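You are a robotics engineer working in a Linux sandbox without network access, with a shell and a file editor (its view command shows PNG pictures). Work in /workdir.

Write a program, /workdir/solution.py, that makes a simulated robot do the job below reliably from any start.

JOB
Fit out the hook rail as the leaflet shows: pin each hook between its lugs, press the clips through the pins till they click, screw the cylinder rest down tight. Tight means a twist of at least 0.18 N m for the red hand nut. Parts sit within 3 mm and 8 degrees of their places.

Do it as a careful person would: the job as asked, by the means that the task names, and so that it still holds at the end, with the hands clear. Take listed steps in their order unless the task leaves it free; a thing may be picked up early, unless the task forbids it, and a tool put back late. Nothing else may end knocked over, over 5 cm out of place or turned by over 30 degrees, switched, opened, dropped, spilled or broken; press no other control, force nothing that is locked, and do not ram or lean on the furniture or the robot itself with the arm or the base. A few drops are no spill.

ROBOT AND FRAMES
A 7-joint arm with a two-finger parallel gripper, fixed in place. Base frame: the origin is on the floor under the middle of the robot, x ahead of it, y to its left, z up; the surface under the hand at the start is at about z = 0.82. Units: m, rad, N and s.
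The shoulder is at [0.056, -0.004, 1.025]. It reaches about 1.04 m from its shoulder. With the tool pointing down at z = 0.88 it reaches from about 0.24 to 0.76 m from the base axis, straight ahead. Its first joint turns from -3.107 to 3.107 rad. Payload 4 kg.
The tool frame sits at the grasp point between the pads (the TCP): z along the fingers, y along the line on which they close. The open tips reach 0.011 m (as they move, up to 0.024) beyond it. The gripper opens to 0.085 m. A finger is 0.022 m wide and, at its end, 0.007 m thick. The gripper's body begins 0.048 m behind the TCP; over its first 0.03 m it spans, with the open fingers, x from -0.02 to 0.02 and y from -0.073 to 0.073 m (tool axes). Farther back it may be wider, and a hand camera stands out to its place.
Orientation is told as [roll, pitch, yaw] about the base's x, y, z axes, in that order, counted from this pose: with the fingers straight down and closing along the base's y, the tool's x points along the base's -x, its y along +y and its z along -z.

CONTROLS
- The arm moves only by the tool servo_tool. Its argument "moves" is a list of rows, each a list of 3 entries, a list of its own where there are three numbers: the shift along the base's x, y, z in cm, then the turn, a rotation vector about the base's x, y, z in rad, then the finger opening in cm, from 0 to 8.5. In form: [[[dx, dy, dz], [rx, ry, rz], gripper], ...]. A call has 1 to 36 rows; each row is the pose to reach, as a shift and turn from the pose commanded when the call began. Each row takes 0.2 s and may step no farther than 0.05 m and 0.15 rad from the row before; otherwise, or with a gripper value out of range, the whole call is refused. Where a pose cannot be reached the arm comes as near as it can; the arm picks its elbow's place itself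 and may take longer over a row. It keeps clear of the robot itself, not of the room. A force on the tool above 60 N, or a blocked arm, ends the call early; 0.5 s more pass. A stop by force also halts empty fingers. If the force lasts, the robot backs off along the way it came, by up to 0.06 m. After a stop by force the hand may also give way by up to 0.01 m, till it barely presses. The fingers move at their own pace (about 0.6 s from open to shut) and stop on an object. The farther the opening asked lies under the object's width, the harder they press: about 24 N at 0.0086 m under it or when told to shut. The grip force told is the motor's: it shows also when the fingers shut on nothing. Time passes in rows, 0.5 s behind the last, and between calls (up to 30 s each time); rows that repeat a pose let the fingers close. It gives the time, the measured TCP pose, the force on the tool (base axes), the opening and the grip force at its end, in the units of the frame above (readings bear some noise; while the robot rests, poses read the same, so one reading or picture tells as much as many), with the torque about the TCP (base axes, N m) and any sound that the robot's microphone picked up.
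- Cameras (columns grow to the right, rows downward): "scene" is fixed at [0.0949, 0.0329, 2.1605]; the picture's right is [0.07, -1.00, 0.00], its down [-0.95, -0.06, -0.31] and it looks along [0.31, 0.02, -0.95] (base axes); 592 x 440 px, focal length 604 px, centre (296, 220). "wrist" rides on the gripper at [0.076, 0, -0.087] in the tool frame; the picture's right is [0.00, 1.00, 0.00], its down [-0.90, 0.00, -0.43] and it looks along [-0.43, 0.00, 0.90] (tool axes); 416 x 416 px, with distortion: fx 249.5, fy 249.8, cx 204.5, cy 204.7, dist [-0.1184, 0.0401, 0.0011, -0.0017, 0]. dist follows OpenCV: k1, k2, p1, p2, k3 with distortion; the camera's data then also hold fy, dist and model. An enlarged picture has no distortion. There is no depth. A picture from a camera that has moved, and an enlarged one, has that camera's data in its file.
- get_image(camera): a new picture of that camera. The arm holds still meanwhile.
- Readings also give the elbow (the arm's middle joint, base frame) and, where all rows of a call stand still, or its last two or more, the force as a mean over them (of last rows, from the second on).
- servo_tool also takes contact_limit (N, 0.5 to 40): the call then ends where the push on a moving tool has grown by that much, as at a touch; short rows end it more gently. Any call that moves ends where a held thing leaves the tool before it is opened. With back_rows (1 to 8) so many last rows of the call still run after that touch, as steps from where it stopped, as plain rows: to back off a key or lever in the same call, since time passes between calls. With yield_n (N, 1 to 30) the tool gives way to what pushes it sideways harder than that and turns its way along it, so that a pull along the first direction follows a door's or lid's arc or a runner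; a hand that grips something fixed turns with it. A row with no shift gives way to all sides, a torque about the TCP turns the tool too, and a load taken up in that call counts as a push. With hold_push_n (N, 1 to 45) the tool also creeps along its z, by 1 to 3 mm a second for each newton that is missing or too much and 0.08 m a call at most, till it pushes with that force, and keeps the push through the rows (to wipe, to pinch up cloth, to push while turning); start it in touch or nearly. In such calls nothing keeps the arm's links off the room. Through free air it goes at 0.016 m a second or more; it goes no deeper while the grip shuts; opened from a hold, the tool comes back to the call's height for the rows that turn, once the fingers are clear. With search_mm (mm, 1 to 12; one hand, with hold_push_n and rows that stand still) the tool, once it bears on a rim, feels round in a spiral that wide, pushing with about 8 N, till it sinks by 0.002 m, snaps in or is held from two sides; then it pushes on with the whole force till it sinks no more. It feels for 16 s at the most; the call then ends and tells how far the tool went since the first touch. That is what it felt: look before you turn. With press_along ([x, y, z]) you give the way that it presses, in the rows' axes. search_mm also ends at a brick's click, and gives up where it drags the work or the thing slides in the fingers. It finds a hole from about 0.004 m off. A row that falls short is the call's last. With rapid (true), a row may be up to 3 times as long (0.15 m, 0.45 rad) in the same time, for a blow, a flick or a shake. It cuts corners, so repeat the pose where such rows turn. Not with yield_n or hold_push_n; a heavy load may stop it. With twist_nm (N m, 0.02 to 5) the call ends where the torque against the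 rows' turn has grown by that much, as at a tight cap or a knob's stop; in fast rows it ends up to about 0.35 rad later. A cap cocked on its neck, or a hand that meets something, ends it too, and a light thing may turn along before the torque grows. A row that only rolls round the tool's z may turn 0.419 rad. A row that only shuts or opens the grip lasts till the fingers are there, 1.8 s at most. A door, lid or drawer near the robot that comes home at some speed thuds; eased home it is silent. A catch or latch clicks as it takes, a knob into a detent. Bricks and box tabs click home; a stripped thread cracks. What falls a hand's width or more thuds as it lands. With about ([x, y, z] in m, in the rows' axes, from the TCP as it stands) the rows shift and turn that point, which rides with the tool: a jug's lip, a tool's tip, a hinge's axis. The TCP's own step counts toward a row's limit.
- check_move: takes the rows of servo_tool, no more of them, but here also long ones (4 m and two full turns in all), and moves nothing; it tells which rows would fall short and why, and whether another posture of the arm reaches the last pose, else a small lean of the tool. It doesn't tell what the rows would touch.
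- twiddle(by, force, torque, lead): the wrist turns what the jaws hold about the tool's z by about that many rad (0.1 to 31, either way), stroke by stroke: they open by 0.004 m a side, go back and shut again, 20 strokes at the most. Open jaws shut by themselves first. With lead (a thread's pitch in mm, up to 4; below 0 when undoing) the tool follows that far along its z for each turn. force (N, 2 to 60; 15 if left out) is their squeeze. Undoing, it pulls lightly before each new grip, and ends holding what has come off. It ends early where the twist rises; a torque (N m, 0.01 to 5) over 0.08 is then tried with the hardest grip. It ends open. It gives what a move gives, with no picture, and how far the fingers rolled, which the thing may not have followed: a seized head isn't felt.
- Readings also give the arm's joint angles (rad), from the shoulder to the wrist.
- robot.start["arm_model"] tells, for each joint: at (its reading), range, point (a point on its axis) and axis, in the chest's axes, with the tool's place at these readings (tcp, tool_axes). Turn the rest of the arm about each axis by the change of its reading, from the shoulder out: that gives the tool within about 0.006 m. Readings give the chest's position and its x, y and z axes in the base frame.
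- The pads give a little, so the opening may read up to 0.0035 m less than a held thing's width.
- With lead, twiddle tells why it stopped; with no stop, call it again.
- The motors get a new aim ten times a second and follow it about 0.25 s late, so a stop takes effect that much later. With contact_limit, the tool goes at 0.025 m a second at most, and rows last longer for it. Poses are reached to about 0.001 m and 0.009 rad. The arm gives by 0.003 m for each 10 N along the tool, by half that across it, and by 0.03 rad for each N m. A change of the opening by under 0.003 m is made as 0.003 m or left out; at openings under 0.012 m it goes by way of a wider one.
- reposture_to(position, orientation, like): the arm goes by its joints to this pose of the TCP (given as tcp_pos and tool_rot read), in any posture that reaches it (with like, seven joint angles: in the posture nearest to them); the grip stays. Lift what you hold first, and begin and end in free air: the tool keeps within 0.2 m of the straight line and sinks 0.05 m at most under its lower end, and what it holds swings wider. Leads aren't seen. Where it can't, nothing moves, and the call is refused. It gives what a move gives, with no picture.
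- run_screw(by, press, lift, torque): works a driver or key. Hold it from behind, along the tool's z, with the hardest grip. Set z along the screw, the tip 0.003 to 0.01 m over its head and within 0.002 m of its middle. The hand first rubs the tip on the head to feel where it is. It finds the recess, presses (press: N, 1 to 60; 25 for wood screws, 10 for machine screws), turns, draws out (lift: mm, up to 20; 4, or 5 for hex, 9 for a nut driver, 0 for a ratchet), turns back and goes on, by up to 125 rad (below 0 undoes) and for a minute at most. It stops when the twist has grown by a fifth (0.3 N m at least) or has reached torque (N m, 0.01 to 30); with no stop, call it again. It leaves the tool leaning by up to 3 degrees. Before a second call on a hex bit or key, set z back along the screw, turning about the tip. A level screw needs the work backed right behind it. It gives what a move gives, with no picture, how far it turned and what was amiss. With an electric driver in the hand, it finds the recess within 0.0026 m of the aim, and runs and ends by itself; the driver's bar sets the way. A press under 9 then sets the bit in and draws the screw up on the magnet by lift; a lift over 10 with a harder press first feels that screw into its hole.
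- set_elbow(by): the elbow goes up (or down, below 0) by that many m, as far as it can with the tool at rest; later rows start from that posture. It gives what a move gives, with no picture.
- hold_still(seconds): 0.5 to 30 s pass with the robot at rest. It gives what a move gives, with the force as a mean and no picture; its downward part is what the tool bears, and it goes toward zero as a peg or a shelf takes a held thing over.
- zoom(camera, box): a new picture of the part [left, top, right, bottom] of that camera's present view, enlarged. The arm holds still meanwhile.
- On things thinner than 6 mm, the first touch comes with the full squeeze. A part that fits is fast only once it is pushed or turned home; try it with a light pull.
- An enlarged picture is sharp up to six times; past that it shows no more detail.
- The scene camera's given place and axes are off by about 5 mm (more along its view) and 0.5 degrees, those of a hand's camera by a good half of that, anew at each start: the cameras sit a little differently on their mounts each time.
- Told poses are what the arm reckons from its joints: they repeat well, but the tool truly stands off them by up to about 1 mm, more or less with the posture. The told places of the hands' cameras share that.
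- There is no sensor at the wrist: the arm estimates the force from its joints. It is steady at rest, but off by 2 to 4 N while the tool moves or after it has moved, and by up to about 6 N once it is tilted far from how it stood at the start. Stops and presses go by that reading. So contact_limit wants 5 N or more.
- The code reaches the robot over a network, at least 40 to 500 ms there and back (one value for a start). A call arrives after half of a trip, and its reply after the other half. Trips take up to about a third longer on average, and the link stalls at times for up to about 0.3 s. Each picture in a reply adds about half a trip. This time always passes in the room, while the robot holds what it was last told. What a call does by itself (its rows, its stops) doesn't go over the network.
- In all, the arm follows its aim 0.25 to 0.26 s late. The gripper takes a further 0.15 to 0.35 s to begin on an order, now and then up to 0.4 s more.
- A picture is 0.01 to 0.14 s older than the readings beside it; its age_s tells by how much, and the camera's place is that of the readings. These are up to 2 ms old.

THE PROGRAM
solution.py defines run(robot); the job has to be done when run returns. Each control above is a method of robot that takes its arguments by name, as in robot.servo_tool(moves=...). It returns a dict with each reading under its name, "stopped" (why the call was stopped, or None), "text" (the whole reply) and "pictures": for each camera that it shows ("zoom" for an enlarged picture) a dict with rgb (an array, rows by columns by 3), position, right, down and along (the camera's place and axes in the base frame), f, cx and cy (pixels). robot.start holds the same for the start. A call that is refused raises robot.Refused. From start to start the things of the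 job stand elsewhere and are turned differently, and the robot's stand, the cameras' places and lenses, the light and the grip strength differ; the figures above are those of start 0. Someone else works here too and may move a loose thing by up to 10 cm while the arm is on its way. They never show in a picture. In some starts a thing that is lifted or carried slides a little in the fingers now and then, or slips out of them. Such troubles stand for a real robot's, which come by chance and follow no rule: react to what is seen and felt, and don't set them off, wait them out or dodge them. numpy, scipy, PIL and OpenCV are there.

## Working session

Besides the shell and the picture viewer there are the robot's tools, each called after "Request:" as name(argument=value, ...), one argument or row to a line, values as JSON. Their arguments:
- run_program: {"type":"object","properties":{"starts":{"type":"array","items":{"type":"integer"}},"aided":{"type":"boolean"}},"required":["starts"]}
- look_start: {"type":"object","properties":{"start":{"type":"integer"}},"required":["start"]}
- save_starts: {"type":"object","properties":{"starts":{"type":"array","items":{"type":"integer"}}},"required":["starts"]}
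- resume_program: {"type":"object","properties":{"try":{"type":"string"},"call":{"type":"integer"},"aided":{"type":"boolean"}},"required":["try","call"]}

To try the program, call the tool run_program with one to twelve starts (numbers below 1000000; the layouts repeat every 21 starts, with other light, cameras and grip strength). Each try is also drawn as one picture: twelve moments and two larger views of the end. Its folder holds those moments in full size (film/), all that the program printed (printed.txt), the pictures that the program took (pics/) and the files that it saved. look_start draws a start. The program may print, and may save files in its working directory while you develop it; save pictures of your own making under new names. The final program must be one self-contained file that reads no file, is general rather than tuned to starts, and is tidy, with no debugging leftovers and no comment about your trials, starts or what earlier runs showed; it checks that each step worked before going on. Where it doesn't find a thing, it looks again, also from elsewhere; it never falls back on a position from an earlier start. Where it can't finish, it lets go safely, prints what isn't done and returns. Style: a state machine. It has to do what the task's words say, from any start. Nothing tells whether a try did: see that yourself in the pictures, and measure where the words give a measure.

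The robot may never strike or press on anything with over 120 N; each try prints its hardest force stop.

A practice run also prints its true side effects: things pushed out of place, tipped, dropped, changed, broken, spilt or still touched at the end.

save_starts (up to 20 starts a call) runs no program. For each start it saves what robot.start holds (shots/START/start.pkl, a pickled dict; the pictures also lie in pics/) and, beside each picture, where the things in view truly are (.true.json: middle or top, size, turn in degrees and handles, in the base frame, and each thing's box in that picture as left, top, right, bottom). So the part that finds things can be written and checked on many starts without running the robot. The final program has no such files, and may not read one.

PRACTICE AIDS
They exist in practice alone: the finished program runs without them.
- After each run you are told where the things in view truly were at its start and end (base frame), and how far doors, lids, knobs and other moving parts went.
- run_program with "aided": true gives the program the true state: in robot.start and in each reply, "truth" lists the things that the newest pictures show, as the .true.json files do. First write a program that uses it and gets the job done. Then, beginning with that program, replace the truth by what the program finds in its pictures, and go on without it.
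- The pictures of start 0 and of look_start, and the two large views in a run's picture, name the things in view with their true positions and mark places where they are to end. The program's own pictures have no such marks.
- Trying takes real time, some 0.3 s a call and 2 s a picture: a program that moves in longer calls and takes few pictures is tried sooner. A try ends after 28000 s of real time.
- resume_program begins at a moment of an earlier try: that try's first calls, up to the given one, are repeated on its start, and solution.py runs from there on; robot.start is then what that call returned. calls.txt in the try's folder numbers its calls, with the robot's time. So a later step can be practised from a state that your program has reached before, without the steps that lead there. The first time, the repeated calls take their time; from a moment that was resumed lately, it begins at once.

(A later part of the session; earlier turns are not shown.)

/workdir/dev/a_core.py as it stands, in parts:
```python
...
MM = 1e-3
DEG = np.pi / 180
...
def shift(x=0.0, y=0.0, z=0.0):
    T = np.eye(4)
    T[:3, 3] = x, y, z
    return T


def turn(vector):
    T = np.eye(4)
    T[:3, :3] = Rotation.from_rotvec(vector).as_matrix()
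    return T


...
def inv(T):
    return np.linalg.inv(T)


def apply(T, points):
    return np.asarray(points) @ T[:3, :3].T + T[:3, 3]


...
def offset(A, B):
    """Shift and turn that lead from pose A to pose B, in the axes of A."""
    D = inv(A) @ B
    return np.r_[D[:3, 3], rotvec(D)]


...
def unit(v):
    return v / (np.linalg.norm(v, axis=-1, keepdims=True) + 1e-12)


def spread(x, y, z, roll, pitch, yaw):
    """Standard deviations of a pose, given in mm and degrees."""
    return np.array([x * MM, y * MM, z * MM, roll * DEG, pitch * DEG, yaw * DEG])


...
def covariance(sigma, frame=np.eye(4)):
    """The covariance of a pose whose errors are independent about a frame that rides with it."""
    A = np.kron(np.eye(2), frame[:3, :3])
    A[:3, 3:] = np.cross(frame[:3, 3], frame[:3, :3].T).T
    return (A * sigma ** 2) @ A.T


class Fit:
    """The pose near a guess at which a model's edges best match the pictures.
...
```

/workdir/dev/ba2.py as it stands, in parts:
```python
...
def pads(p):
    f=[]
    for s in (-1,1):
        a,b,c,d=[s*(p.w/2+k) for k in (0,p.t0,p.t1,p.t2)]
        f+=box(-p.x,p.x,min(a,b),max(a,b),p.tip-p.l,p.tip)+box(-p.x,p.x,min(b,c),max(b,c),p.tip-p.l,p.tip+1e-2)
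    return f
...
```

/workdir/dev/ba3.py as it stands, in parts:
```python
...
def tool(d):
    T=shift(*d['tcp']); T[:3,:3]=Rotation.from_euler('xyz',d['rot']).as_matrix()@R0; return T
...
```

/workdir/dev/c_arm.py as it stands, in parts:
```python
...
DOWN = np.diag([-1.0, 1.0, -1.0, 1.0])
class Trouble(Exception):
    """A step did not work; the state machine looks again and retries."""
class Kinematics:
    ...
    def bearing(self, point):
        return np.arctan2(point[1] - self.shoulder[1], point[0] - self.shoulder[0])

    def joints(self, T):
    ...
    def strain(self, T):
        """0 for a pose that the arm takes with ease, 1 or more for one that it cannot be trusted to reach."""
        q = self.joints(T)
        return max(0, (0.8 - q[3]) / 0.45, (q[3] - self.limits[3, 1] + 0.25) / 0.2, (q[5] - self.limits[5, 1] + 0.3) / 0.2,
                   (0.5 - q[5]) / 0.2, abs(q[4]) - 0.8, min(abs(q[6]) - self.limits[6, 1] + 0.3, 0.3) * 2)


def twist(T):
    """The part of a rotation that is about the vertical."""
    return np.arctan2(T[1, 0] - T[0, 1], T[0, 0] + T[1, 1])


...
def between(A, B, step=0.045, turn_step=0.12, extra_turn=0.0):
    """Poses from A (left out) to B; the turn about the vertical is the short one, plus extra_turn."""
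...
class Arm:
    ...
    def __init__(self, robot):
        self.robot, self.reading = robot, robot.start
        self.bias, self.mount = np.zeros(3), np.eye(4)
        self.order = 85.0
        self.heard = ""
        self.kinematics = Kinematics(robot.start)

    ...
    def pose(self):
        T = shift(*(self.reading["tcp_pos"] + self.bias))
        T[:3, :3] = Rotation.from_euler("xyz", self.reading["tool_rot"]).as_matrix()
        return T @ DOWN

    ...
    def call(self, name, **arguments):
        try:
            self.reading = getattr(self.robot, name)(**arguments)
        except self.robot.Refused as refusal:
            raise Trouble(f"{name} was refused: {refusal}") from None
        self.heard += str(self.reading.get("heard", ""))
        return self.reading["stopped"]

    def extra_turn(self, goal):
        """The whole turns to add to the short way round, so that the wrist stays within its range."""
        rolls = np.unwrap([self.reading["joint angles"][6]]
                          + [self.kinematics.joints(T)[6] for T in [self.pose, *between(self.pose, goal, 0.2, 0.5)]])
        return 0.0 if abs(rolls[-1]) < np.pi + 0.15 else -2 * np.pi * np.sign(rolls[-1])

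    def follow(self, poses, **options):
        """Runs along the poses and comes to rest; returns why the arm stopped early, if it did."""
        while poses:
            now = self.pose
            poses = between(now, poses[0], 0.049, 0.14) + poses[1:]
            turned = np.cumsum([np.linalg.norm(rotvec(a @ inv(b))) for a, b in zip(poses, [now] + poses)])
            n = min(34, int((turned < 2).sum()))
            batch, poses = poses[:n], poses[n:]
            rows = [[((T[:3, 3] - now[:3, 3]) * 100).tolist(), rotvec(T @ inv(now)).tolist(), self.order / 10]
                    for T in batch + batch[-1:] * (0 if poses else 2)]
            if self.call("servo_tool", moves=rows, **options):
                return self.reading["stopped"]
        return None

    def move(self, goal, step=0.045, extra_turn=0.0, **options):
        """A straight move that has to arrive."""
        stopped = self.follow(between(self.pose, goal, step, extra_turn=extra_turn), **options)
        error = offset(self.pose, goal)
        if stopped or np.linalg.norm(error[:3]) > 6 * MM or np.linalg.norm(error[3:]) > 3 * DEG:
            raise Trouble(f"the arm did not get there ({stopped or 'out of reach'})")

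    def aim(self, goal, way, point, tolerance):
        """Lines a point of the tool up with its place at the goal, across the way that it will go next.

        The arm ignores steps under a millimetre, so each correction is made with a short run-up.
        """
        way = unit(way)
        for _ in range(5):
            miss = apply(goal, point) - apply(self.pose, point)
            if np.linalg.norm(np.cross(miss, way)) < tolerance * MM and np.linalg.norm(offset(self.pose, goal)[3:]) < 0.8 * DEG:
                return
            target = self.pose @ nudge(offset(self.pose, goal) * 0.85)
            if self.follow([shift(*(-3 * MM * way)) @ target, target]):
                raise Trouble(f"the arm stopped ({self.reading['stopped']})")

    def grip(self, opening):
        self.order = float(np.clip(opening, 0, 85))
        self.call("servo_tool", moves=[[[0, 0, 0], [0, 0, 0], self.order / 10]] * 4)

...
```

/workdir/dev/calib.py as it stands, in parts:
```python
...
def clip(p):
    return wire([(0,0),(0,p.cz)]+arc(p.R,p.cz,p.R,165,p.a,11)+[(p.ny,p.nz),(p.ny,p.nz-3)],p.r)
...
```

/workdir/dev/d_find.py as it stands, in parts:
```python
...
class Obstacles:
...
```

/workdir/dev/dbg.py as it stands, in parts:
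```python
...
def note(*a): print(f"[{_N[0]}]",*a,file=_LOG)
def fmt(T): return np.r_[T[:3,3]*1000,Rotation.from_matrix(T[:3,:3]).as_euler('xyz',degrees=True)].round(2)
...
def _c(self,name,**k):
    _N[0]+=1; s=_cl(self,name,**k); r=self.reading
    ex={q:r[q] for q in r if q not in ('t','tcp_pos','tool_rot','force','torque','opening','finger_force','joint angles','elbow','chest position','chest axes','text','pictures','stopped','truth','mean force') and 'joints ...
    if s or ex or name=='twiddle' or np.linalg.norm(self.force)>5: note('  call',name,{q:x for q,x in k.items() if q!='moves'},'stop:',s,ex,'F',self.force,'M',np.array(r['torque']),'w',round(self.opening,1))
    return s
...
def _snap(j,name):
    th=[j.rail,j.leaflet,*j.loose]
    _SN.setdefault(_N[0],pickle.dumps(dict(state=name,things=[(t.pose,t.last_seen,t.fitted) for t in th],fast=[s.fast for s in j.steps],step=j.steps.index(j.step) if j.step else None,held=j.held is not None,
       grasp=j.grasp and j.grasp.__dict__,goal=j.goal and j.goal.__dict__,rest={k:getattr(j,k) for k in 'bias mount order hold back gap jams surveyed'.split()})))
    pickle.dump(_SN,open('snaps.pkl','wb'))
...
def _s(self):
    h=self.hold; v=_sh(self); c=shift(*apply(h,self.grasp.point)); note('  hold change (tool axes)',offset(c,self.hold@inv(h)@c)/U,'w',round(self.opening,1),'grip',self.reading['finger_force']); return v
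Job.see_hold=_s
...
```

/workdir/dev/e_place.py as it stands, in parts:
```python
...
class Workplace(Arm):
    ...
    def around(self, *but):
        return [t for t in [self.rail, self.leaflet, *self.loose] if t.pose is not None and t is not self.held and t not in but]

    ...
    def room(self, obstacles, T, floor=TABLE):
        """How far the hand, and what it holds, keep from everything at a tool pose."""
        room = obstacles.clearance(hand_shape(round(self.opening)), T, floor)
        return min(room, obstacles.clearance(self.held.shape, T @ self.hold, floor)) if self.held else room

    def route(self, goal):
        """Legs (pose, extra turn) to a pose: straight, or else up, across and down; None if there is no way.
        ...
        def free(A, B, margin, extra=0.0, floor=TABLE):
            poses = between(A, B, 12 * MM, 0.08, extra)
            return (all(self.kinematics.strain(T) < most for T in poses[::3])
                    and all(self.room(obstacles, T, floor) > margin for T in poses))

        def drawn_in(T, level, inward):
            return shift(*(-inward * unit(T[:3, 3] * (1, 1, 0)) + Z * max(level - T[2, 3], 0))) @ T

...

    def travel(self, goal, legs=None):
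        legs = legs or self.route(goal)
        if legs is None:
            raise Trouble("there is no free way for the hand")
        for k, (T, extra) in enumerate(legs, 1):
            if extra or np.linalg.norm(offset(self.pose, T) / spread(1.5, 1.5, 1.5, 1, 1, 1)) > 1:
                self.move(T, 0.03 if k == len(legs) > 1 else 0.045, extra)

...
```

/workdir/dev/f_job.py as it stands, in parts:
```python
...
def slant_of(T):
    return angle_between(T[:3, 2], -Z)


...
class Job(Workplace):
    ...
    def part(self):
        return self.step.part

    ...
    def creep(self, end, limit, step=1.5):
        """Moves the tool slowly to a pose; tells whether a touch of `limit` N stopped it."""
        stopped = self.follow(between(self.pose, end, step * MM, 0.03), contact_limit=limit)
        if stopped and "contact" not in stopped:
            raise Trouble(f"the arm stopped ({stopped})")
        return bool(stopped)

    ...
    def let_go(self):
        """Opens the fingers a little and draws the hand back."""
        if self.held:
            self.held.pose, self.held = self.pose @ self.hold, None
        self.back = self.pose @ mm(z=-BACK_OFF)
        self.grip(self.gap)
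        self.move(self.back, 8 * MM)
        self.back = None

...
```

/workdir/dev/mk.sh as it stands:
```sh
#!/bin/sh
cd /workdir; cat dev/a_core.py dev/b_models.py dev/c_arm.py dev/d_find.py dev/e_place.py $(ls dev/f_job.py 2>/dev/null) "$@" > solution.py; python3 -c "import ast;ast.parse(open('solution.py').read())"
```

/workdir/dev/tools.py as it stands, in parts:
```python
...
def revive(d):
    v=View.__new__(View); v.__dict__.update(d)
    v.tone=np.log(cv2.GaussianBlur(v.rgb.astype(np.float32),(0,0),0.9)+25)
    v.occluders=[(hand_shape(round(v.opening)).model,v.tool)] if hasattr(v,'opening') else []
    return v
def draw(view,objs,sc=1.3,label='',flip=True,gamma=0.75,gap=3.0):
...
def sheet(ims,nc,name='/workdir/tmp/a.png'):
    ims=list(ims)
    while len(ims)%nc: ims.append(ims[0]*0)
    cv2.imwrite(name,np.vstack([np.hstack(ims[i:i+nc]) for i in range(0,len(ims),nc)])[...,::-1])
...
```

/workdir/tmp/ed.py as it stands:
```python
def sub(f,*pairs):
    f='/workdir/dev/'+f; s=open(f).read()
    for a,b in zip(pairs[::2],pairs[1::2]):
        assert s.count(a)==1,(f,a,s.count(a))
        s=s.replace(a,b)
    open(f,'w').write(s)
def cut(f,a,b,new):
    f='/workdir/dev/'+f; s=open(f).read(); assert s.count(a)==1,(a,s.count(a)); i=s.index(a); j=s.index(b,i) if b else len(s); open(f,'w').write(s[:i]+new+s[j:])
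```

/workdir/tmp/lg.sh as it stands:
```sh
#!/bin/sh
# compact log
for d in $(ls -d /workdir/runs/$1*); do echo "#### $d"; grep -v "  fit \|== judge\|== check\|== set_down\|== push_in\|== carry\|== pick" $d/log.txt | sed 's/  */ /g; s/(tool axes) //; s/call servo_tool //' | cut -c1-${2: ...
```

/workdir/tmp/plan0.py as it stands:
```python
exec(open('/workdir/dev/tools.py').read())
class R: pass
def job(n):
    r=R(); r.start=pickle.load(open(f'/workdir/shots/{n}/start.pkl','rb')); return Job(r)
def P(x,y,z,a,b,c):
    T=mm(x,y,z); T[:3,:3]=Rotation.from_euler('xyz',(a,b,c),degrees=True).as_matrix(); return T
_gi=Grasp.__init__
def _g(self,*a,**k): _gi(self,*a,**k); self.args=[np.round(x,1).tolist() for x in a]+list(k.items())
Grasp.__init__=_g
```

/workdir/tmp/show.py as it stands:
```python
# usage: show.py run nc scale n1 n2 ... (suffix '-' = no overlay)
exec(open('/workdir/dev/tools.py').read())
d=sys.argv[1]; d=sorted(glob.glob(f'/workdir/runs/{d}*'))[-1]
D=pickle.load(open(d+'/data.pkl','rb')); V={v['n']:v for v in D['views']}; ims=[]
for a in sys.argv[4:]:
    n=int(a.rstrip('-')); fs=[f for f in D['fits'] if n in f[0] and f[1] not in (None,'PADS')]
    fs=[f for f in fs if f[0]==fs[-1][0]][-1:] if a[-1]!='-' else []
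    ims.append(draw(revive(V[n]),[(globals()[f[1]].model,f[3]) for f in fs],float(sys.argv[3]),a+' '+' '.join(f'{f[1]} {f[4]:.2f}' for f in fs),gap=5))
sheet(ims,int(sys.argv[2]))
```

```bash
cd /workdir && cat > tmp/off.py <<'EOF'
# offline: j=load(run,call)
exec(open('/workdir/tmp/plan0.py').read())
def load(run,call):
    d0=sorted(glob.glob(f'/workdir/runs/{run}*'))[-1]; n=int(d0.split('start')[-1])
    j=job(n if os.path.exists(f'/workdir/shots/{n}') else n%21); d=pickle.loads(pickle.load(open(d0+'/snaps.pkl','rb'))[call]); j.__dict__.update(d['rest'])
    for t,(t.pose,t.last_seen,t.fitted) in zip([j.rail,j.leaflet,*j.loose],d['things']): pass
    for s,s.fast in zip(j.steps,d['fast']): pass
    j.step=j.steps[d['step']] if d['step'] is not None else None; j.held=j.part if d['held'] else None
    for k,C in (('grasp',Grasp),('goal',Goal)):
        if d[k]: o=C.__new__(C); o.__dict__.update(d[k]); setattr(j,k,o)
    if 'reading' in d: j.reading=d['reading']
    else:
        v=[v for v in pickle.load(open(d0+'/data.pkl','rb'))['views'] if v['n']<=call][-1]; T=v['tool']; j.bias=np.zeros(3)
        j.reading={'tcp_pos':T[:3,3],'tool_rot':Rotation.from_matrix((T@DOWN)[:3,:3]).as_euler('xyz'),'opening':v['opening']*MM,'joint angles':j.kinematics.joints(T)}
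    return j
EOF
cat > tmp/t.py <<'EOF'
exec(open('/workdir/tmp/off.py').read())
j=load('025_start8',91)
print(fmt(j.pose),j.kinematics.joints(j.pose),j.kinematics.strain(j.pose))
before = shift(z=8 * MM) @ j.goal.before(j.goal.run); G=before@inv(j.hold)
print(fmt(G),j.kinematics.joints(G),j.kinematics.strain(G),slant_of(G)/DEG,j.extra_turn(G))
ob=Obstacles(j.around()); print(j.room(ob,j.pose),j.room(ob,G))
for dz in (0.02,0.04,0.06,0.08,.12):
    print(dz,j.kinematics.strain(shift(z=dz)@G),j.room(ob,shift(z=dz)@G),j.room(ob,shift(z=dz)@j.pose))
for t in j.loose: print(t.name,None if t.pose is None else fmt(t.pose))
EOF
python3 tmp/t.py
```

```text
[ 471.99 -408.1   877.2   173.14  -19.2    85.88] [-0.93  0.91  0.    1.04 -0.31  1.38  2.5 ] 0
[ 765.56 -112.95  926.72  174.62  -10.15   46.12] [-0.19  0.98  0.    0.68 -0.1   1.3   1.01] 0.26216084871183704 11.472692343608177 0.0
0.02 0.004811213846155959
0.02 0.38080012636920363 0.009336011279036743 0.02
0.04 0.5213680863391381 0.009631340158339156 0.02
0.06 0.6918553334430624 0.009845692303368332 0.02
0.08 0.9090773589598922 0.010081360527992916 0.02
0.12 1.777777777777778 0.02 0.02
hook block [680.9   38.33 820.16  -0.03  -0.    46.49]
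pin block [ 350.14 -434.35  819.64   -0.05   -0.01 -171.45]
cylinder rest [ 594.36 -127.95  819.93    0.01    0.   -144.42]
hand nut [ 501.6  -172.63  819.97    0.      0.01   20.78]
cylinder hook [ 718.07 -164.27  897.97    0.16    0.68 -135.21]
hose hook [ 703.25   62.3   842.25   -0.53    0.04 -133.44]
left clip [ 300.29 -470.53  827.53   -0.05   -0.01 -171.5 ]
right clip [ 291.91 -414.77  827.58   -0.05   -0.01 -171.47]
left pin [ 473.67 -417.18  830.02  136.12    8.91  -95.67]
right pin [ 346.83 -414.35  842.46   -0.01    0.05  -81.48]
```

```bash
cd /workdir && cat > tmp/t.py <<'EOF'
exec(open('/workdir/tmp/ed.py').read())
sub('c_arm.py',
'''        self.heard = ""
        self.kinematics''','''        self.heard, self.owed = "", np.zeros(3)
        self.kinematics''',
'''        return self.reading["stopped"]

    def extra_turn''','''        return self.reading["stopped"] and self.reading["stopped"].split(";")[0]

    def extra_turn''',
'''            if self.call("servo_tool", moves=rows, **options):
                return self.reading["stopped"]
        return None
''','''            stopped = self.call("servo_tool", moves=rows, **options)
            self.owed = np.zeros(3) if stopped else self.owed + batch[-1][:3, 3] - self.pose[:3, 3]
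            if stopped:
                return stopped
        return None

    def ease(self):
        """Takes back most of the way that the arm was told to go but could not, so that it barely presses."""
        if np.linalg.norm(self.owed) > 2.5 * MM:
            self.follow([shift(*(-0.8 * self.owed)) @ self.pose])
''',
'''        stopped = self.follow(between(self.pose, goal, step, extra_turn=extra_turn), **options)
        error = offset(self.pose, goal)
        if stopped or np.linalg.norm(error[:3]) > 6 * MM or np.linalg.norm(error[3:]) > 3 * DEG:
            raise Trouble(f"the arm did not get there ({stopped or 'out of reach'})")
''','''        for turns in (extra_turn, 0.0):
            stopped = self.follow(between(self.pose, goal, step, extra_turn=turns))
            error = offset(self.pose, goal)
            if stopped or np.linalg.norm(error[:3]) > 15 * MM:
                break
            if np.linalg.norm(error[:3]) < 4 * MM and np.linalg.norm(error[3:]) < 3 * DEG:
                self.owed = np.zeros(3)
                return
        raise Trouble(f"the arm did not get there ({stopped or 'it fell short'})")
''',
'def move(self, goal, step=0.045, extra_turn=0.0, **options):','def move(self, goal, step=0.045, extra_turn=0.0):',
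'''            if self.follow([shift(*(-3 * MM * way)) @ target, target]):
                raise Trouble(f"the arm stopped ({self.reading['stopped']})")
''','''            stopped = self.follow([shift(*(-3 * MM * way)) @ target, target])
            if stopped:
                raise Trouble(f"the arm stopped ({stopped})")
''',
'''        self.order = float(np.clip(opening, 0, 85))
''','''        self.order, self.owed = float(np.clip(opening, 0, 85)), np.zeros(3)
''')
cut('e_place.py','        def drawn_in(T, level, inward):','    def travel(self','''        def gate(T, level, margin, wide):
            """A pose in the open, at a level or above, from which the way to T is free."""
            ways = self.kinematics.bearing(T[:3, 3]) + np.array([180, 135, -135, 90, -90, 45, -45, 0]) * DEG
            for distance, way in [(0, 0), *product((0.02, 0.045, 0.08, 0.13), ways)]:
                P = shift(distance * np.cos(way), distance * np.sin(way), max(level - T[2, 3], 0)) @ T
                if self.kinematics.strain(P) < most and self.room(obstacles, P, floor) > wide + 1 * MM and free(P, T, margin):
                    return P
            return None

        def upright(T):
            inward = -0.08 * unit(T[:3, 3] * (1, 1, 0)) * (np.linalg.norm(T[:2, 3]) > 0.5)
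            return shift(*(T[:3, 3] + inward)) @ turn(Z * twist(T @ DOWN)) @ DOWN

        if free(start, goal, min(leave, arrive)) if near else free(start, goal, 12 * MM, extra, floor):
            return [(goal, extra)]
        for wide, level in product((12 * MM, 5 * MM), min(start[2, 3], goal[2, 3]) + np.arange(0.02, 0.36, 0.025)):
            A = gate(start, level, leave, wide)
            B = None if A is None else gate(goal, level, arrive, wide)
            for across in [] if B is None else ([(B, extra)], [(upright(A), 0.0), (upright(B), extra), (B, 0.0)]):
                if all(free(P, Q, wide, turns, floor) for (P, _), (Q, turns) in zip([(A, 0.0)] + across, across)):
                    return [(A, 0.0), *across, (goal, 0.0)]
        return None

''')
sub('f_job.py','"contact" not in stopped','"as much as was asked" not in stopped',
'''        if self.held:
            self.held.pose, self.held = self.pose @ self.hold, None
        self.back = self.pose''','''        self.ease()
        if self.held:
            self.held.pose, self.held = self.pose @ self.hold, None
        self.back = self.pose''')
sub('dbg.py',"and 'joints allow' not in q}","and 'joints allow' not in q and 'stopped in' not in q}","'stop:',s,ex","'stop:',s and s.replace('the force on the tool changed by as much as was asked','touch').replace('stopped in ',''),ex",
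"grasp=j.grasp and","reading={k:j.reading[k] for k in ('tcp_pos','tool_rot','opening','joint angles')},grasp=j.grasp and","'bias mount order","'owed bias mount order",
"if s or ex or name=='twiddle' or","if name=='twiddle': note(r['text'][:600])\n    if s or ex or name=='twiddle' or")
EOF
python3 tmp/t.py; cat > tmp/t.py <<'EOF'
exec(open('/workdir/tmp/off.py').read())
j=load('025_start8',91)
before = shift(z=8 * MM) @ j.goal.before(j.goal.run); G=before@inv(j.hold)
t=time.time(); r=j.route(G); print(time.time()-t)
for T,e in r: print(fmt(T),e,j.kinematics.strain(T))
EOF
python3 tmp/t.py; dev/mk.sh dev/dbg.py
```

```text
0.08988785743713379
[ 471.99 -408.1  1022.2   173.14  -19.2    85.88] 0.0 0.1456062840063536
[ 411.48 -355.77 1022.2   180.      0.     84.72] 0.0 0
[ 674.38  -86.64 1022.2   180.      0.     45.64] 0.0 0.2777668954479664
[ 753.72  -96.83 1022.2   174.62  -10.15   46.12] 0.0 0.7092790971453553
[ 765.56 -112.95  926.72  174.62  -10.15   46.12] 0.0 0.26216084871183704
```

Request:
run_program(
  starts=[0,8],
  aided=true,
)

```text
start 0: the program ran to its end; ended at 964 s after 357 calls; force stops 0; side effects: none; picture: runs/026_start0/film.png
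truly, at the start (base frame, m): cylinder hook middle [0.533, 0.349, 0.873], turned -122.0 degrees; clevis pin middle [0.609, -0.145, 0.845], turned 5.0 degrees; hose hook middle [0.569, 0.404, 0.865], turned -122.0 degrees; clevis pin middle [0.614, -0.2, 0.845], turned 5.0 degrees; cylinder rest middle [0.454, 0.074, 0.828], turned 58.0 degrees; hitch clip middle [0.605, -0.256, 0.852], turned -85.0 degrees; hitch clip middle [0.661, -0.251, 0.852], turned -85.0 degrees; red hand nut middle [0.466, -0.159, 0.83], turned -23.0 degrees; pin block middle [0.618, -0.199, 0.832], turned -85.0 degrees; leaflet middle [0.816, -0.02, 0.953], turned -84.0 degrees
truly, at the end (base frame, m): cylinder hook middle [0.616, 0.189, 0.931], turned -90.0 degrees; clevis pin middle [0.625, 0.187, 0.901], turned -88.0 degrees; hose hook middle [0.618, -0.02, 0.923], turned -88.0 degrees; clevis pin middle [0.625, -0.016, 0.901], turned 89.0 degrees; cylinder rest middle [0.608, 0.085, 0.894], turned -90.0 degrees; hitch clip middle [0.636, 0.172, 0.91], turned -90.0 degrees; hitch clip middle [0.615, -0.002, 0.91], turned 89.0 degrees; red hand nut middle [0.625, 0.085, 0.9], turned -159.0 degrees; leaflet middle [0.816, -0.02, 0.953], turned -84.0 degrees; pin block middle [0.619, -0.2, 0.832], turned -85.0 degrees; hook block middle [0.558, 0.372, 0.829], turned -122.0 degrees

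start 8: the program ran to its end; ended at 1044 s after 581 calls; force stops 0; side effects: none; picture: runs/026_start8/film.png
truly, at the start (base frame, m): cylinder hook middle [0.652, 0.019, 0.873], turned -134.0 degrees; clevis pin middle [0.471, -0.434, 0.827], turned -96.0 degrees; hose hook middle [0.699, 0.066, 0.865], turned -134.0 degrees; clevis pin middle [0.35, -0.432, 0.845], turned -82.0 degrees; cylinder rest middle [0.585, -0.116, 0.828], turned -145.0 degrees; red hand nut middle [0.502, -0.174, 0.83], turned 78.0 degrees; hook block middle [0.681, 0.037, 0.829], turned -134.0 degrees
truly, at the end (base frame, m): cylinder hook middle [0.711, -0.158, 0.931], turned -139.0 degrees; clevis pin middle [0.733, -0.149, 0.896], turned -137.0 degrees; hose hook middle [0.699, 0.066, 0.865], turned -134.0 degrees; clevis pin middle [0.35, -0.432, 0.845], turned -82.0 degrees; cylinder rest middle [0.585, -0.116, 0.828], turned -145.0 degrees; hitch clip middle [0.293, -0.427, 0.852], turned -172.0 degrees; hitch clip middle [0.302, -0.482, 0.852], turned -172.0 degrees; red hand nut middle [0.502, -0.174, 0.83], turned 78.0 degrees; pin block middle [0.35, -0.436, 0.832], turned -172.0 degrees
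Trouble: the arm did not get there (it fell short).
Trouble: the arm stopped (stopped in row 6: the held thing left the tool).
Trouble: there is no way to take the left pin.
Trouble: the left pin was not found.
Trouble: the left pin was not found.
Trouble: the left pin was not found.
Trouble: the left pin was not found.
Trouble: the left pin was not found.
Trouble: the left pin was not found.
Trouble: the arm did not get there (it fell short).
Trouble: the arm did not get there (it fell short).
Trouble: the arm did not get there (it fell short).
```

```bash
cd /workdir && tmp/lg.sh 026_start0 420 | tail -22; tmp/lg.sh 026_start8 190 | sed -n 10,60p
```

```text
chest axes: [[1.0, 0.0, 0.0], [0.0, 1.0, 0.0], [0.0, 0.0, 1.0]]
fingers rolled: 12.566
strokes: 5
[346] call twiddle {'by': 25, 'force': 20, 'torque': 0.3, 'lead': 1.25} stop: None {'fingers rolled': 12.566, 'strokes': 5} F [-1.18 -1.36 -1.51] M [ 0.27 -0.14 -0.09] w 39.3
[347] t: 940.9
tcp_pos: [0.6252, 0.0848, 0.9232]
tool_rot: [-0.004, -0.012, 1.422]
force: [0.2, -1.9, 0.5]
mean force: [0.41, -2.12, 0.55]
torque: [0.25, 0.1, -0.05]
opening: 0.0393
finger_force: 0.0
joint angles: [0.34, 0.726, 0.387, 1.23, -0.281, 1.23, -1.669]
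elbow: [0.3271, 0.088, 1.338]
chest position: [-0.0, 0.0, 1.025]
chest axes: [[1.0, 0.0, 0.0], [0.0, 1.0, 0.0], [0.0, 0.0, 1.0]]
fingers rolled: 11.903
strokes: 6
stopped: the twist at the wrist rose to the torque asked for
[347] call twiddle {'by': 25, 'force': 20, 'torque': 0.3, 'lead': 1.25} stop: the twist at the wrist rose to the torque asked for {'fingers rolled': 11.903, 'strokes': 6} F [ 0.41 -2.12 0.55] M [ 0.25 0.1 -0.05] w 39.3
[355] seat miss [ -0.79 -0.23 -0.28 -2.51 0.35 -128.86] fitted True
[355] == finish t 958
[58] {} stop: None {} F [ 1.75 -0.92 9.92] M [-0.01 0.13 -0.02] w 12.0
[59] {} stop: None {} F [ 1.98 -2.91 15.25] M [ 0.11 -0.05 0.01] w 12.0
[59] !! TROUBLE the arm did not get there (it fell short)
[59] == recover cylinder hook t 112
[60] hold change [-0.87 0.64 3.52 1.39 0.24 0.6 ] w 12.0 grip 32.2
[61] {} stop: None {} F [ 2.21 -1.85 14.75] M [ 0.11 -0.09 -0.04] w 12.0
[62] hold change [-0.64 -0.31 4.04 0.28 0.66 0.87] w 12.0 grip 31.6
[63] {} stop: None {} F [ 2.34 -1.44 10.48] M [ 0.06 -0.22 -0.12] w 12.0
[64] {} stop: None {} F [ 1.97 -0.09 6.16] M [-0.11 -0.2 -0.03] w 12.0
[65] hold change [ 0.13 0.16 2.43 0.86 0.34 -0.93] w 12.0 grip 32.0
[68] hold change [-0.9 -0.4 6.93 0.36 3.14 -0.23] w 12.0 grip 31.6
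[68] goal cost 25
[72] hold change [-0.26 -0.07 0.68 -0.37 -0.08 0.24] w 12.0 grip 31.9
[72] goal cost 25
[76] {'contact_limit': 5} stop: row 10: touch {} F [0.7 0.5 0.5] M [-0.2 0.16 0.09] w 12.0
[76] part vs goal [-0.05 0.18 -0.49 -0.15 -0.03 0.26]
[83] seat miss [ 365.05 -255.13 832.52 -0.15 0.04 164.86] fitted False
[83] grasp [[0, -8, 68], 12, 0.3, -90, ('lean', 12), ('depth', 18)] gap 24 slant 12 0.0 s
[92] hold change [-0.28 -0.02 0.22 -0.21 0.39 -0.05] w 12.0 grip 32.0
[96] hold change [-2.27 -0. 5.93 0.08 1.76 0.17] w 12.0 grip 31.7
[98] hold change [-0.3 0.05 0.02 0.02 0.36 -0.14] w 12.0 grip 31.2
[103] part vs goal [ 0.51 -0.25 -3.5 -0.15 -0.02 0.18]
[111] seat miss [ 0.54 1.12 -1.17 -0.03 -0.28 -0.01] fitted True
[111] == find left pin t 199
[119] seat miss [ 473.36 -417.22 829.64 136.02 8.23 -95.47] fitted False
[119] grasp [[-4.9, 0.1, 0.1], 21.8, 1.0, 0, 230, 10, 10, 6] gap 34 slant 19 2.4 s
[131] hold change [-0.48 0.37 0.26 -1.78 -0.07 0.62] w 21.6 grip 31.7
[131] goal cost 17.5
[137] hold change [ 1.03 -0.07 -2.28 3.82 1.83 -1.07] w 21.2 grip 32.1
[137] goal cost 17.5
[139] {'contact_limit': 10} stop: row 20: touch {} F [0.9 0.6 1.4] M [-0.2 0.24 0.02] w 21.2
[139] part vs goal [-9.62 0.98 -0.55 0.21 -0.39 -0.57]
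[155] seat miss [-26.87 -0.55 -1.75 132.33 1.04 3.54] fitted False
[155] grasp [[-4.9, 0.2, 0.3], 21.3, 1.2, 0, 240, 10, 8, 4.5] gap 33 slant 15 1.1 s
[162] == push_on left pin t 304
[163] hold change [ 0.8 2.83 0.03 -1.18 -0.59 3.55] w 17.7 grip 31.9
[163] goal cost 18.5
[165] part vs goal [-0.89 -0.56 0.46 0.15 0.14 -0.17]
[179] seat miss [-18.18 -0.35 -1.57 126.4 1.06 3.21] fitted False
[179] grasp [[-4.9, 0.3, 0.7], 20.4, 1.6, 0, 250, 10, 8, 3] gap 32 slant 18 1.1 s
[186] == push_on left pin t 351
[187] hold change [ 0.21 1.57 0.47 -1.52 -2.37 1.6 ] w 17.3 grip 31.6
[187] goal cost 18.5
[201] seat miss [-17.42 1.28 -1.35 128.44 -4.74 5.76] fitted False
[201] grasp [[-4.9, 0.3, 0.7], 20.4, 1.6, 0, 250, 10, 8, 3] gap 32 slant 19 1.0 s
[211] {'contact_limit': 15} stop: None {} F [-1.99 2.16 -4.41] M [ 0.31 -0.01 -0.05] w 17.7
[212] {'contact_limit': 15} stop: None {} F [-10.29 4.74 -3.49] M [ 0.27 0.41 -0.48] w 18.9
[213] {'contact_limit': 15} stop: row 6: the held thing left the tool {} F [1.4 0.1 0.5] M [ 0.04 0.08 -0.08] w 0.0
[213] !! TROUBLE the arm stopped (stopped in row 6: the held thing left the tool)
[213] == recover left pin t 401
[214] == find left pin t 403
```

View /workdir/runs/026_start0/film.png

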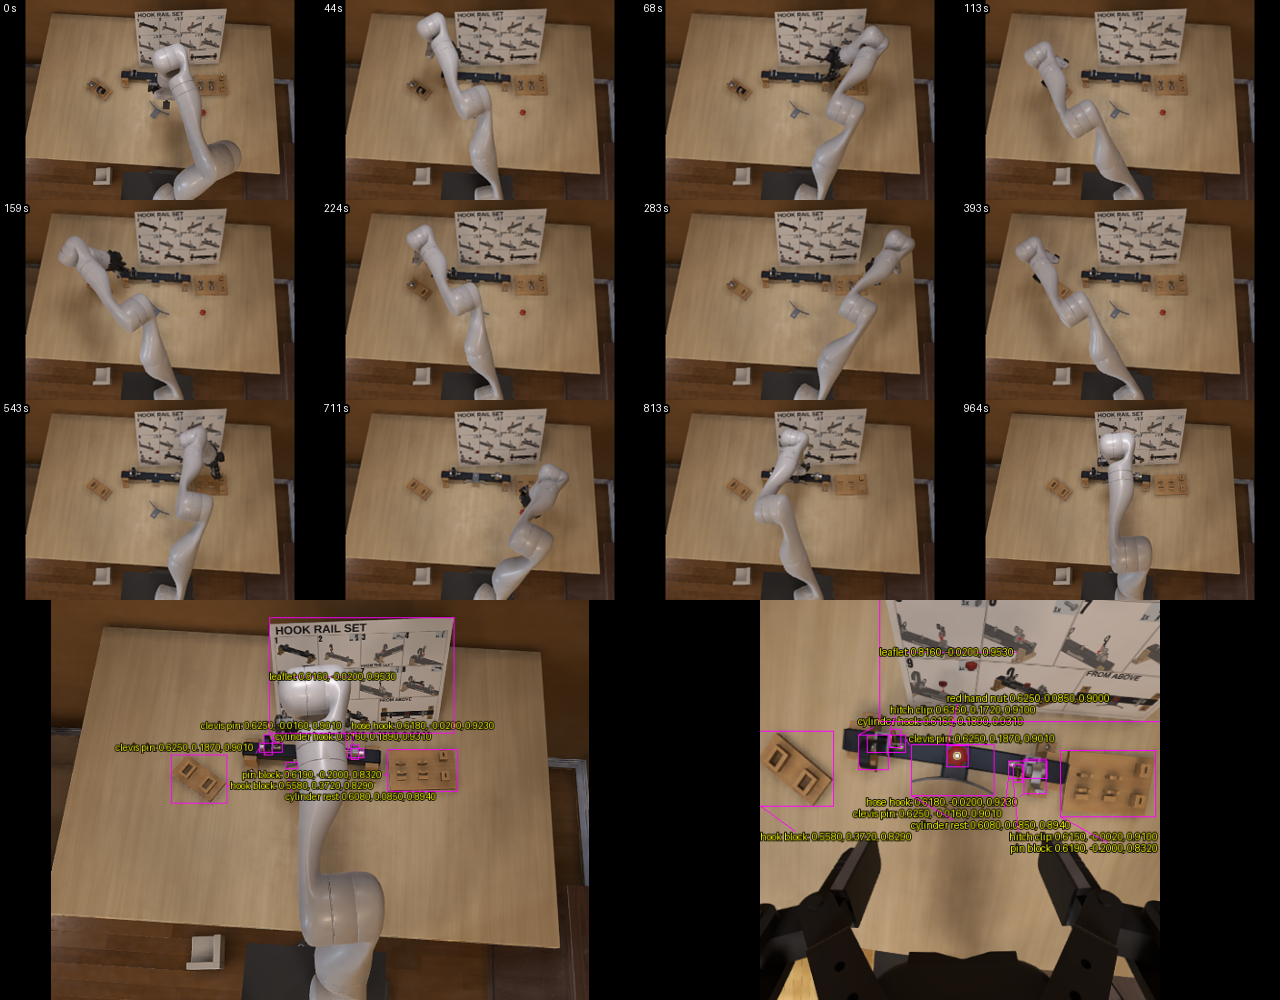

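```bash
cd /workdir && grep -c "call twiddle" runs/026_start0/log.txt; grep -v "^\(tcp\|tool\|force\|mean\|torque\|open\|fing\|joint\|elbow\|chest\|strok\|stopped\)" runs/026_start8/log.txt | sed 's/  */ /g; s/(tool axes) //; s/call servo_tool //' | awk -F'[][]' '$2>=50 && $2<=68' | cut -c1-150; python3 tmp/show.py 026_start8 4 0.8 53 56 60 62 65 68 137 163 >/dev/null; sed -n 50,68p runs/026_start8/calls.txt
```

```text
3
[52] == carry cylinder hook t 104
[53] fit CYLINDER_HOOK [53] 0.54 149 d [-0.38 -1.2 -0.05 -0.84 -0.13 0.86]
[53] fit CYLINDER_HOOK [53] 0.56 160 d [-1.29 2.23 -4.66 3.47 1.18 -1.08]
[53] hold change [-0.19 -0.43 -0.1 0.05 -0.84 -0.87] w 12.0 grip 31.6
[56] {} stop: None {} F [-0.82 0.76 7.58] M [0.01 0.13 0.01] w 12.0
[57] fit CYLINDER_HOOK [57] 0.66 153 d [-0.4 0.46 0.19 0.89 0.36 -1.01]
[57] fit CYLINDER_HOOK [57] 0.71 161 d [-0.45 0.64 0.95 2.14 0.4 -1.65]
[57] hold change [-1.72 -0.22 -1.02 0.04 2.13 1.7 ] w 12.0 grip 32.0
[58] {} stop: None {} F [ 1.75 -0.92 9.92] M [-0.01 0.13 -0.02] w 12.0
[59] {} stop: None {} F [ 1.98 -2.91 15.25] M [ 0.11 -0.05 0.01] w 12.0
[59] !! TROUBLE the arm did not get there (it fell short)
[59] == recover cylinder hook t 112
[59] == carry cylinder hook t 112
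[60] fit CYLINDER_HOOK [60] 0.69 162 d [-1.09 0.81 0.09 0.75 1.61 -0.62]
[60] fit CYLINDER_HOOK [60] 0.75 164 d [-1.04 0.08 -3.56 0.21 1.48 -0.32]
[60] hold change [-0.87 0.64 3.52 1.39 0.24 0.6 ] w 12.0 grip 32.2
[61] {} stop: None {} F [ 2.21 -1.85 14.75] M [ 0.11 -0.09 -0.04] w 12.0
[62] fit CYLINDER_HOOK [62] 0.69 165 d [-0.53 1.62 0.33 1.48 0.45 0.09]
[62] fit CYLINDER_HOOK [62] 0.74 168 d [-0.59 0.93 -4. 0.68 0.45 -0.78]
[62] hold change [-0.64 -0.31 4.04 0.28 0.66 0.87] w 12.0 grip 31.6
[63] {} stop: None {} F [ 2.34 -1.44 10.48] M [ 0.06 -0.22 -0.12] w 12.0
[64] {} stop: None {} F [ 1.97 -0.09 6.16] M [-0.11 -0.2 -0.03] w 12.0
[65] fit CYLINDER_HOOK [65] 0.71 325 d [-0.75 1.3 0.31 1.15 0.73 0.83]
[65] fit CYLINDER_HOOK [65] 0.75 328 d [-0.75 0.87 -2.32 0.27 0.7 1.08]
[65] hold change [ 0.13 0.16 2.43 0.86 0.34 -0.93] w 12.0 grip 32.0
[68] fit CYLINDER_HOOK [68] 0.7 328 d [-0.15 0.01 0.27 0.11 0.07 0.34]
[68] fit CYLINDER_HOOK [68] 0.82 306 d [-0.55 3.96 -6.46 3.12 0.37 0.45]
[68] hold change [-0.9 -0.4 6.93 0.36 3.14 -0.23] w 12.0 grip 31.6
[68] goal cost 25
50 100.4 s servo_tool
51 101.6 s servo_tool
52 103.7 s servo_tool
53 103.8 s zoom
54 105.5 s servo_tool
55 107.5 s servo_tool
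56 108.8 s servo_tool
57 109.0 s zoom
58 110.4 s servo_tool
59 111.7 s servo_tool
60 111.8 s zoom
61 113.3 s servo_tool
62 113.4 s zoom
63 114.9 s servo_tool
64 116.1 s servo_tool
65 116.3 s zoom
66 117.8 s servo_tool
67 119.0 s servo_tool
68 119.1 s zoomTraceback (most recent call last):
  File "/workdir/tmp/show.py", line 8, in <module>
    ims.append(draw(revive(V[n]),[(globals()[f[1]].model,f[3]) for f in fs],float(sys.argv[3]),a+' '+' '.join(f'{f[1]} {f[4]:.2f}' for f in fs),gap=5))
                           ~^^^
KeyError: 56
```

View /workdir/tmp/a.png

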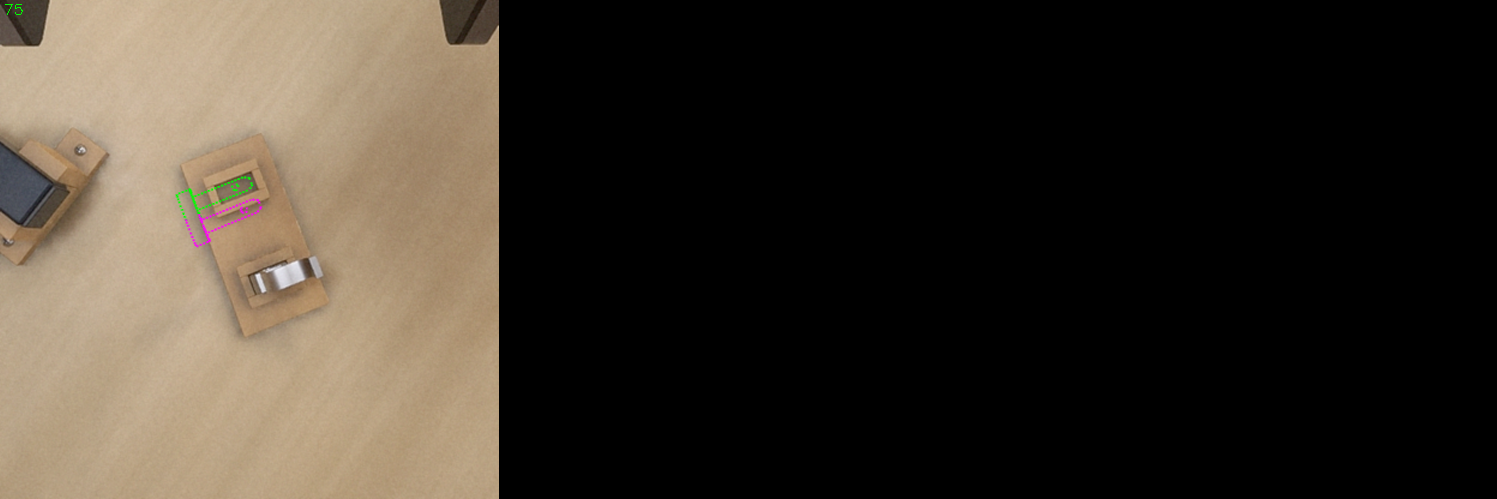

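```bash
cd /workdir && python3 tmp/show.py 026_start8 4 0.85 53 57 62 68 92 96 163 187 >/dev/null;  grep -v "^\(tcp\|tool\|force\|mean\|torque\|open\|fing\|joint\|elbow\|chest\|strok\|stopped\)" runs/026_start8/log.txt | sed 's/  */ /g; s/(tool axes) //; s/call servo_tool //' | awk -F'[][]' '$2>=40 && $2<=52' | cut -c1-150
```

```text
[40] fit CYLINDER_HOOK [40] 0.81 435 d [ 0.02 0.01 -0.07 0.01 0.02 -0.01]
[43] fit CYLINDER_HOOK [40, 43] 0.74 873 d [ 0. -0. 0. -0. -0. -0.]
[43] == judge cylinder hook t 86
[43] seat miss [ 658.03 14.27 839.77 -0.06 0.05 -133.75] fitted False
[43] == pick cylinder hook t 86
[43] grasp [[0, -8, 68], 12, 0.3, -90, ('lean', 12), ('depth', 18)] gap 24 slant 12 0.1 s
[47] fit CYLINDER_HOOK [47] 0.83 140 d [-0.59 -0.23 -0.28 -0.22 0.4 0.12]
[52] == carry cylinder hook t 104
```

View /workdir/tmp/a.png

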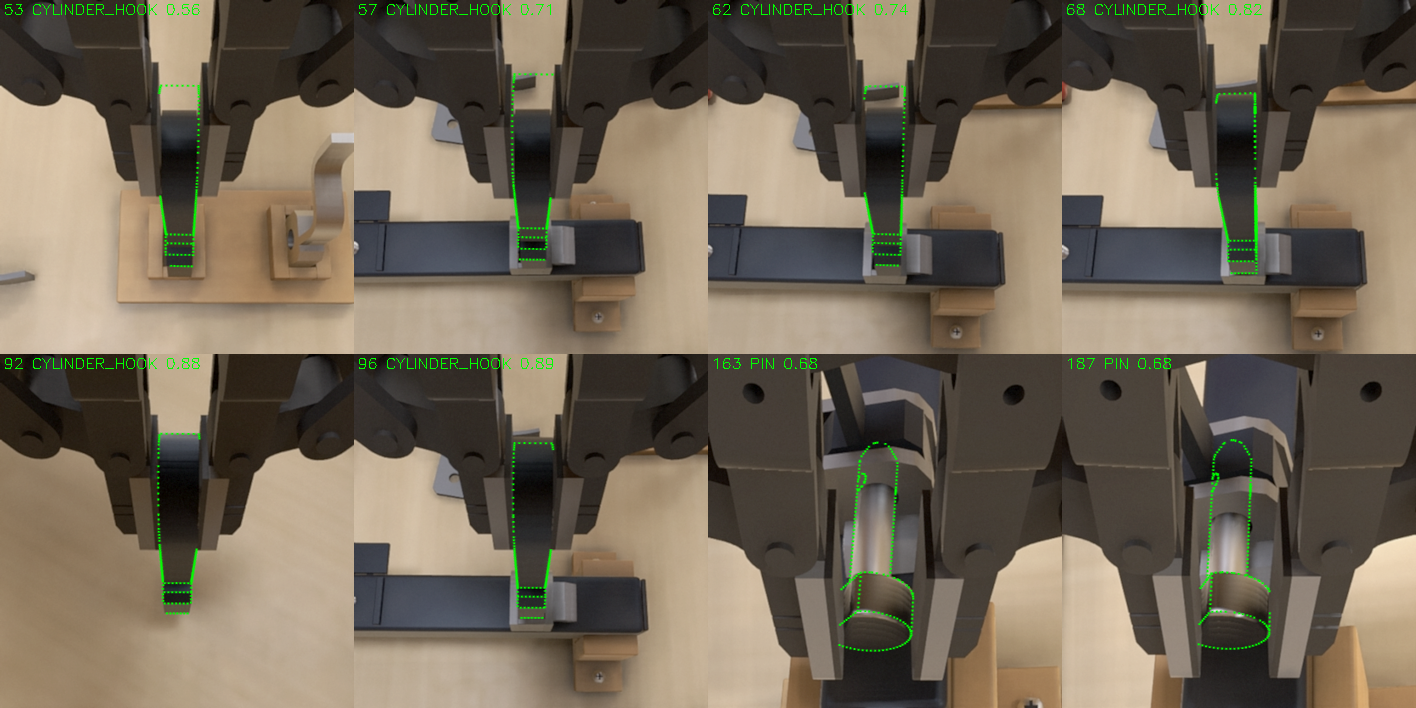

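```bash
cd /workdir && cat > tmp/t.py <<'EOF'
exec(open('/workdir/tmp/off.py').read())
D=pickle.load(open('/workdir/runs/026_start8/data.pkl','rb')); V={v['n']:v for v in D['views']}
ims=[]
for c,ns in ((52,(53,57,62,68)),(91,(92,96,98)),(130,(131,137))):
  j=load('026_start8',c)
  for n in ns:
    view=revive(V[n]); model=j.part.shape.model; pads=shift(*apply(j.hold,j.grasp.point)); t=time.time()
    others=[] ; down=unit(-view.tool[2,:3]*(1,0,1))
    fits=[Fit([view], model, view.tool @ j.hold, covariance(spread(0.7, 0.7, 0.7, 2, 2, 1.5), inv(j.hold) @ pads), others, 100)]
    for d,a in product((2,7,12,17,22),(0,-18,18)):
        h=pads@shift(*down*d*MM)@turn(Y*a*DEG)@inv(pads)@j.hold
        fits.append(Fit([view],model,view.tool@h,covariance(spread(2,0.7,3,2,7,2),inv(h)@pads),others,60,2))
    fits2=sorted(fits,key=lambda f:-f.quality)
    print(n,round(time.time()-t,1),'narrow',round(fits[0].quality,2))
    for f in fits2[:4]: print('    ',round(f.quality,2),f.count,offset(pads,inv(view.tool)@f.pose@inv(j.hold)@pads)/U)
    ims.append(draw(view,[(model,fits2[0].pose)],0.8,str(n),gap=5))
sheet(ims,5)
EOF
python3 tmp/t.py
```

```text
53 0.3 narrow 0.54
     0.81 163 [-5.61 -0.37 18.12  0.62  6.08  0.22]
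     0.8 164 [-4.61 -0.38 19.75  0.59  4.53  0.15]
     0.8 176 [-6.77 -0.41 19.26  0.63  6.83  0.24]
     0.8 161 [-3.88 -0.21 16.49  0.63  5.06 -0.4 ]
57 0.3 narrow 0.69
     0.85 162 [-6.04 -0.45 18.02  0.93  2.31  0.37]
     0.84 160 [-5.29 -0.42 17.24  0.88  1.92  0.33]
     0.82 153 [-4.08 -0.28 15.99  0.8   1.33 -0.53]
     0.76 158 [-2.31 -0.15 -0.56  0.63  1.44 -0.3 ]
62 0.3 narrow 0.64
     0.82 169 [-4.84 -0.63 17.16  1.82  4.29  0.98]
     0.81 163 [-5.4  -0.68 19.89  1.89  3.78  0.86]
     0.73 150 [-3.51 -0.37 12.72  1.7   0.45  0.5 ]
     0.73 164 [-2.17 -0.03  4.06  1.89  1.96  1.12]
68 0.3 narrow 0.55
     0.85 175 [-3.81 -0.71 16.99  2.97  4.84  1.14]
     0.83 173 [-4.31 -0.79 18.97  2.92  4.56  0.95]
     0.8 160 [-3.7  -0.66 14.99  2.95  5.43  1.34]
     0.67 309 [-2.37 -0.04  5.71  2.75  2.73  0.94]
92 0.3 narrow 0.86
     0.91 151 [-1.55  0.07  3.61 -0.03  0.17  0.18]
     0.91 155 [-2.74  0.08  4.62  0.    0.83  0.13]
     0.91 156 [-2.1   0.07  4.14 -0.01  0.44  0.23]
     0.88 132 [-0.95  0.07  3.17 -0.04 -0.21 -0.39]
96 0.3 narrow 0.75
     0.88 163 [-3.26 -0.01  6.89 -0.1   2.5   0.22]
     0.88 164 [-2.69 -0.02  6.31 -0.13  2.2   0.21]
     0.85 159 [-2.06 -0.1   3.15 -0.25  2.93  0.24]
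     0.84 138 [-1.15 -0.03  4.79 -0.17  1.36  0.4 ]
98 0.3 narrow 0.76
     0.92 170 [-3.06 -0.    4.11 -0.16  3.53 -0.1 ]
     0.9 171 [-2.36 -0.03  3.44 -0.2   3.15 -0.06]
     0.89 170 [-3.52  0.05  6.83 -0.07  2.86 -0.04]
     0.85 154 [-1.42 -0.01  4.71 -0.22  1.68  0.02]
131 0.4 narrow 0.63
     0.64 253 [-0.9   0.33  0.76 -1.61 -0.35  0.56]
     0.63 271 [-0.48  0.35  0.26 -1.72 -0.02  0.6 ]
     0.63 271 [-0.87  0.35  0.72 -1.65 -0.11  0.6 ]
     0.62 250 [-1.1   0.18  0.93 -1.22  0.53  0.17]
137 0.4 narrow 0.75
     0.77 244 [ 0.47  0.29 -1.92  2.03  1.72 -0.45]
     0.75 241 [-0.01  0.28 -1.35  2.08  1.52 -0.47]
     0.72 245 [ 0.29  0.32 -1.73  1.55  1.73 -0.51]
     0.68 247 [ 1.22  0.41 -2.89  1.28  0.89 -0.41]
```

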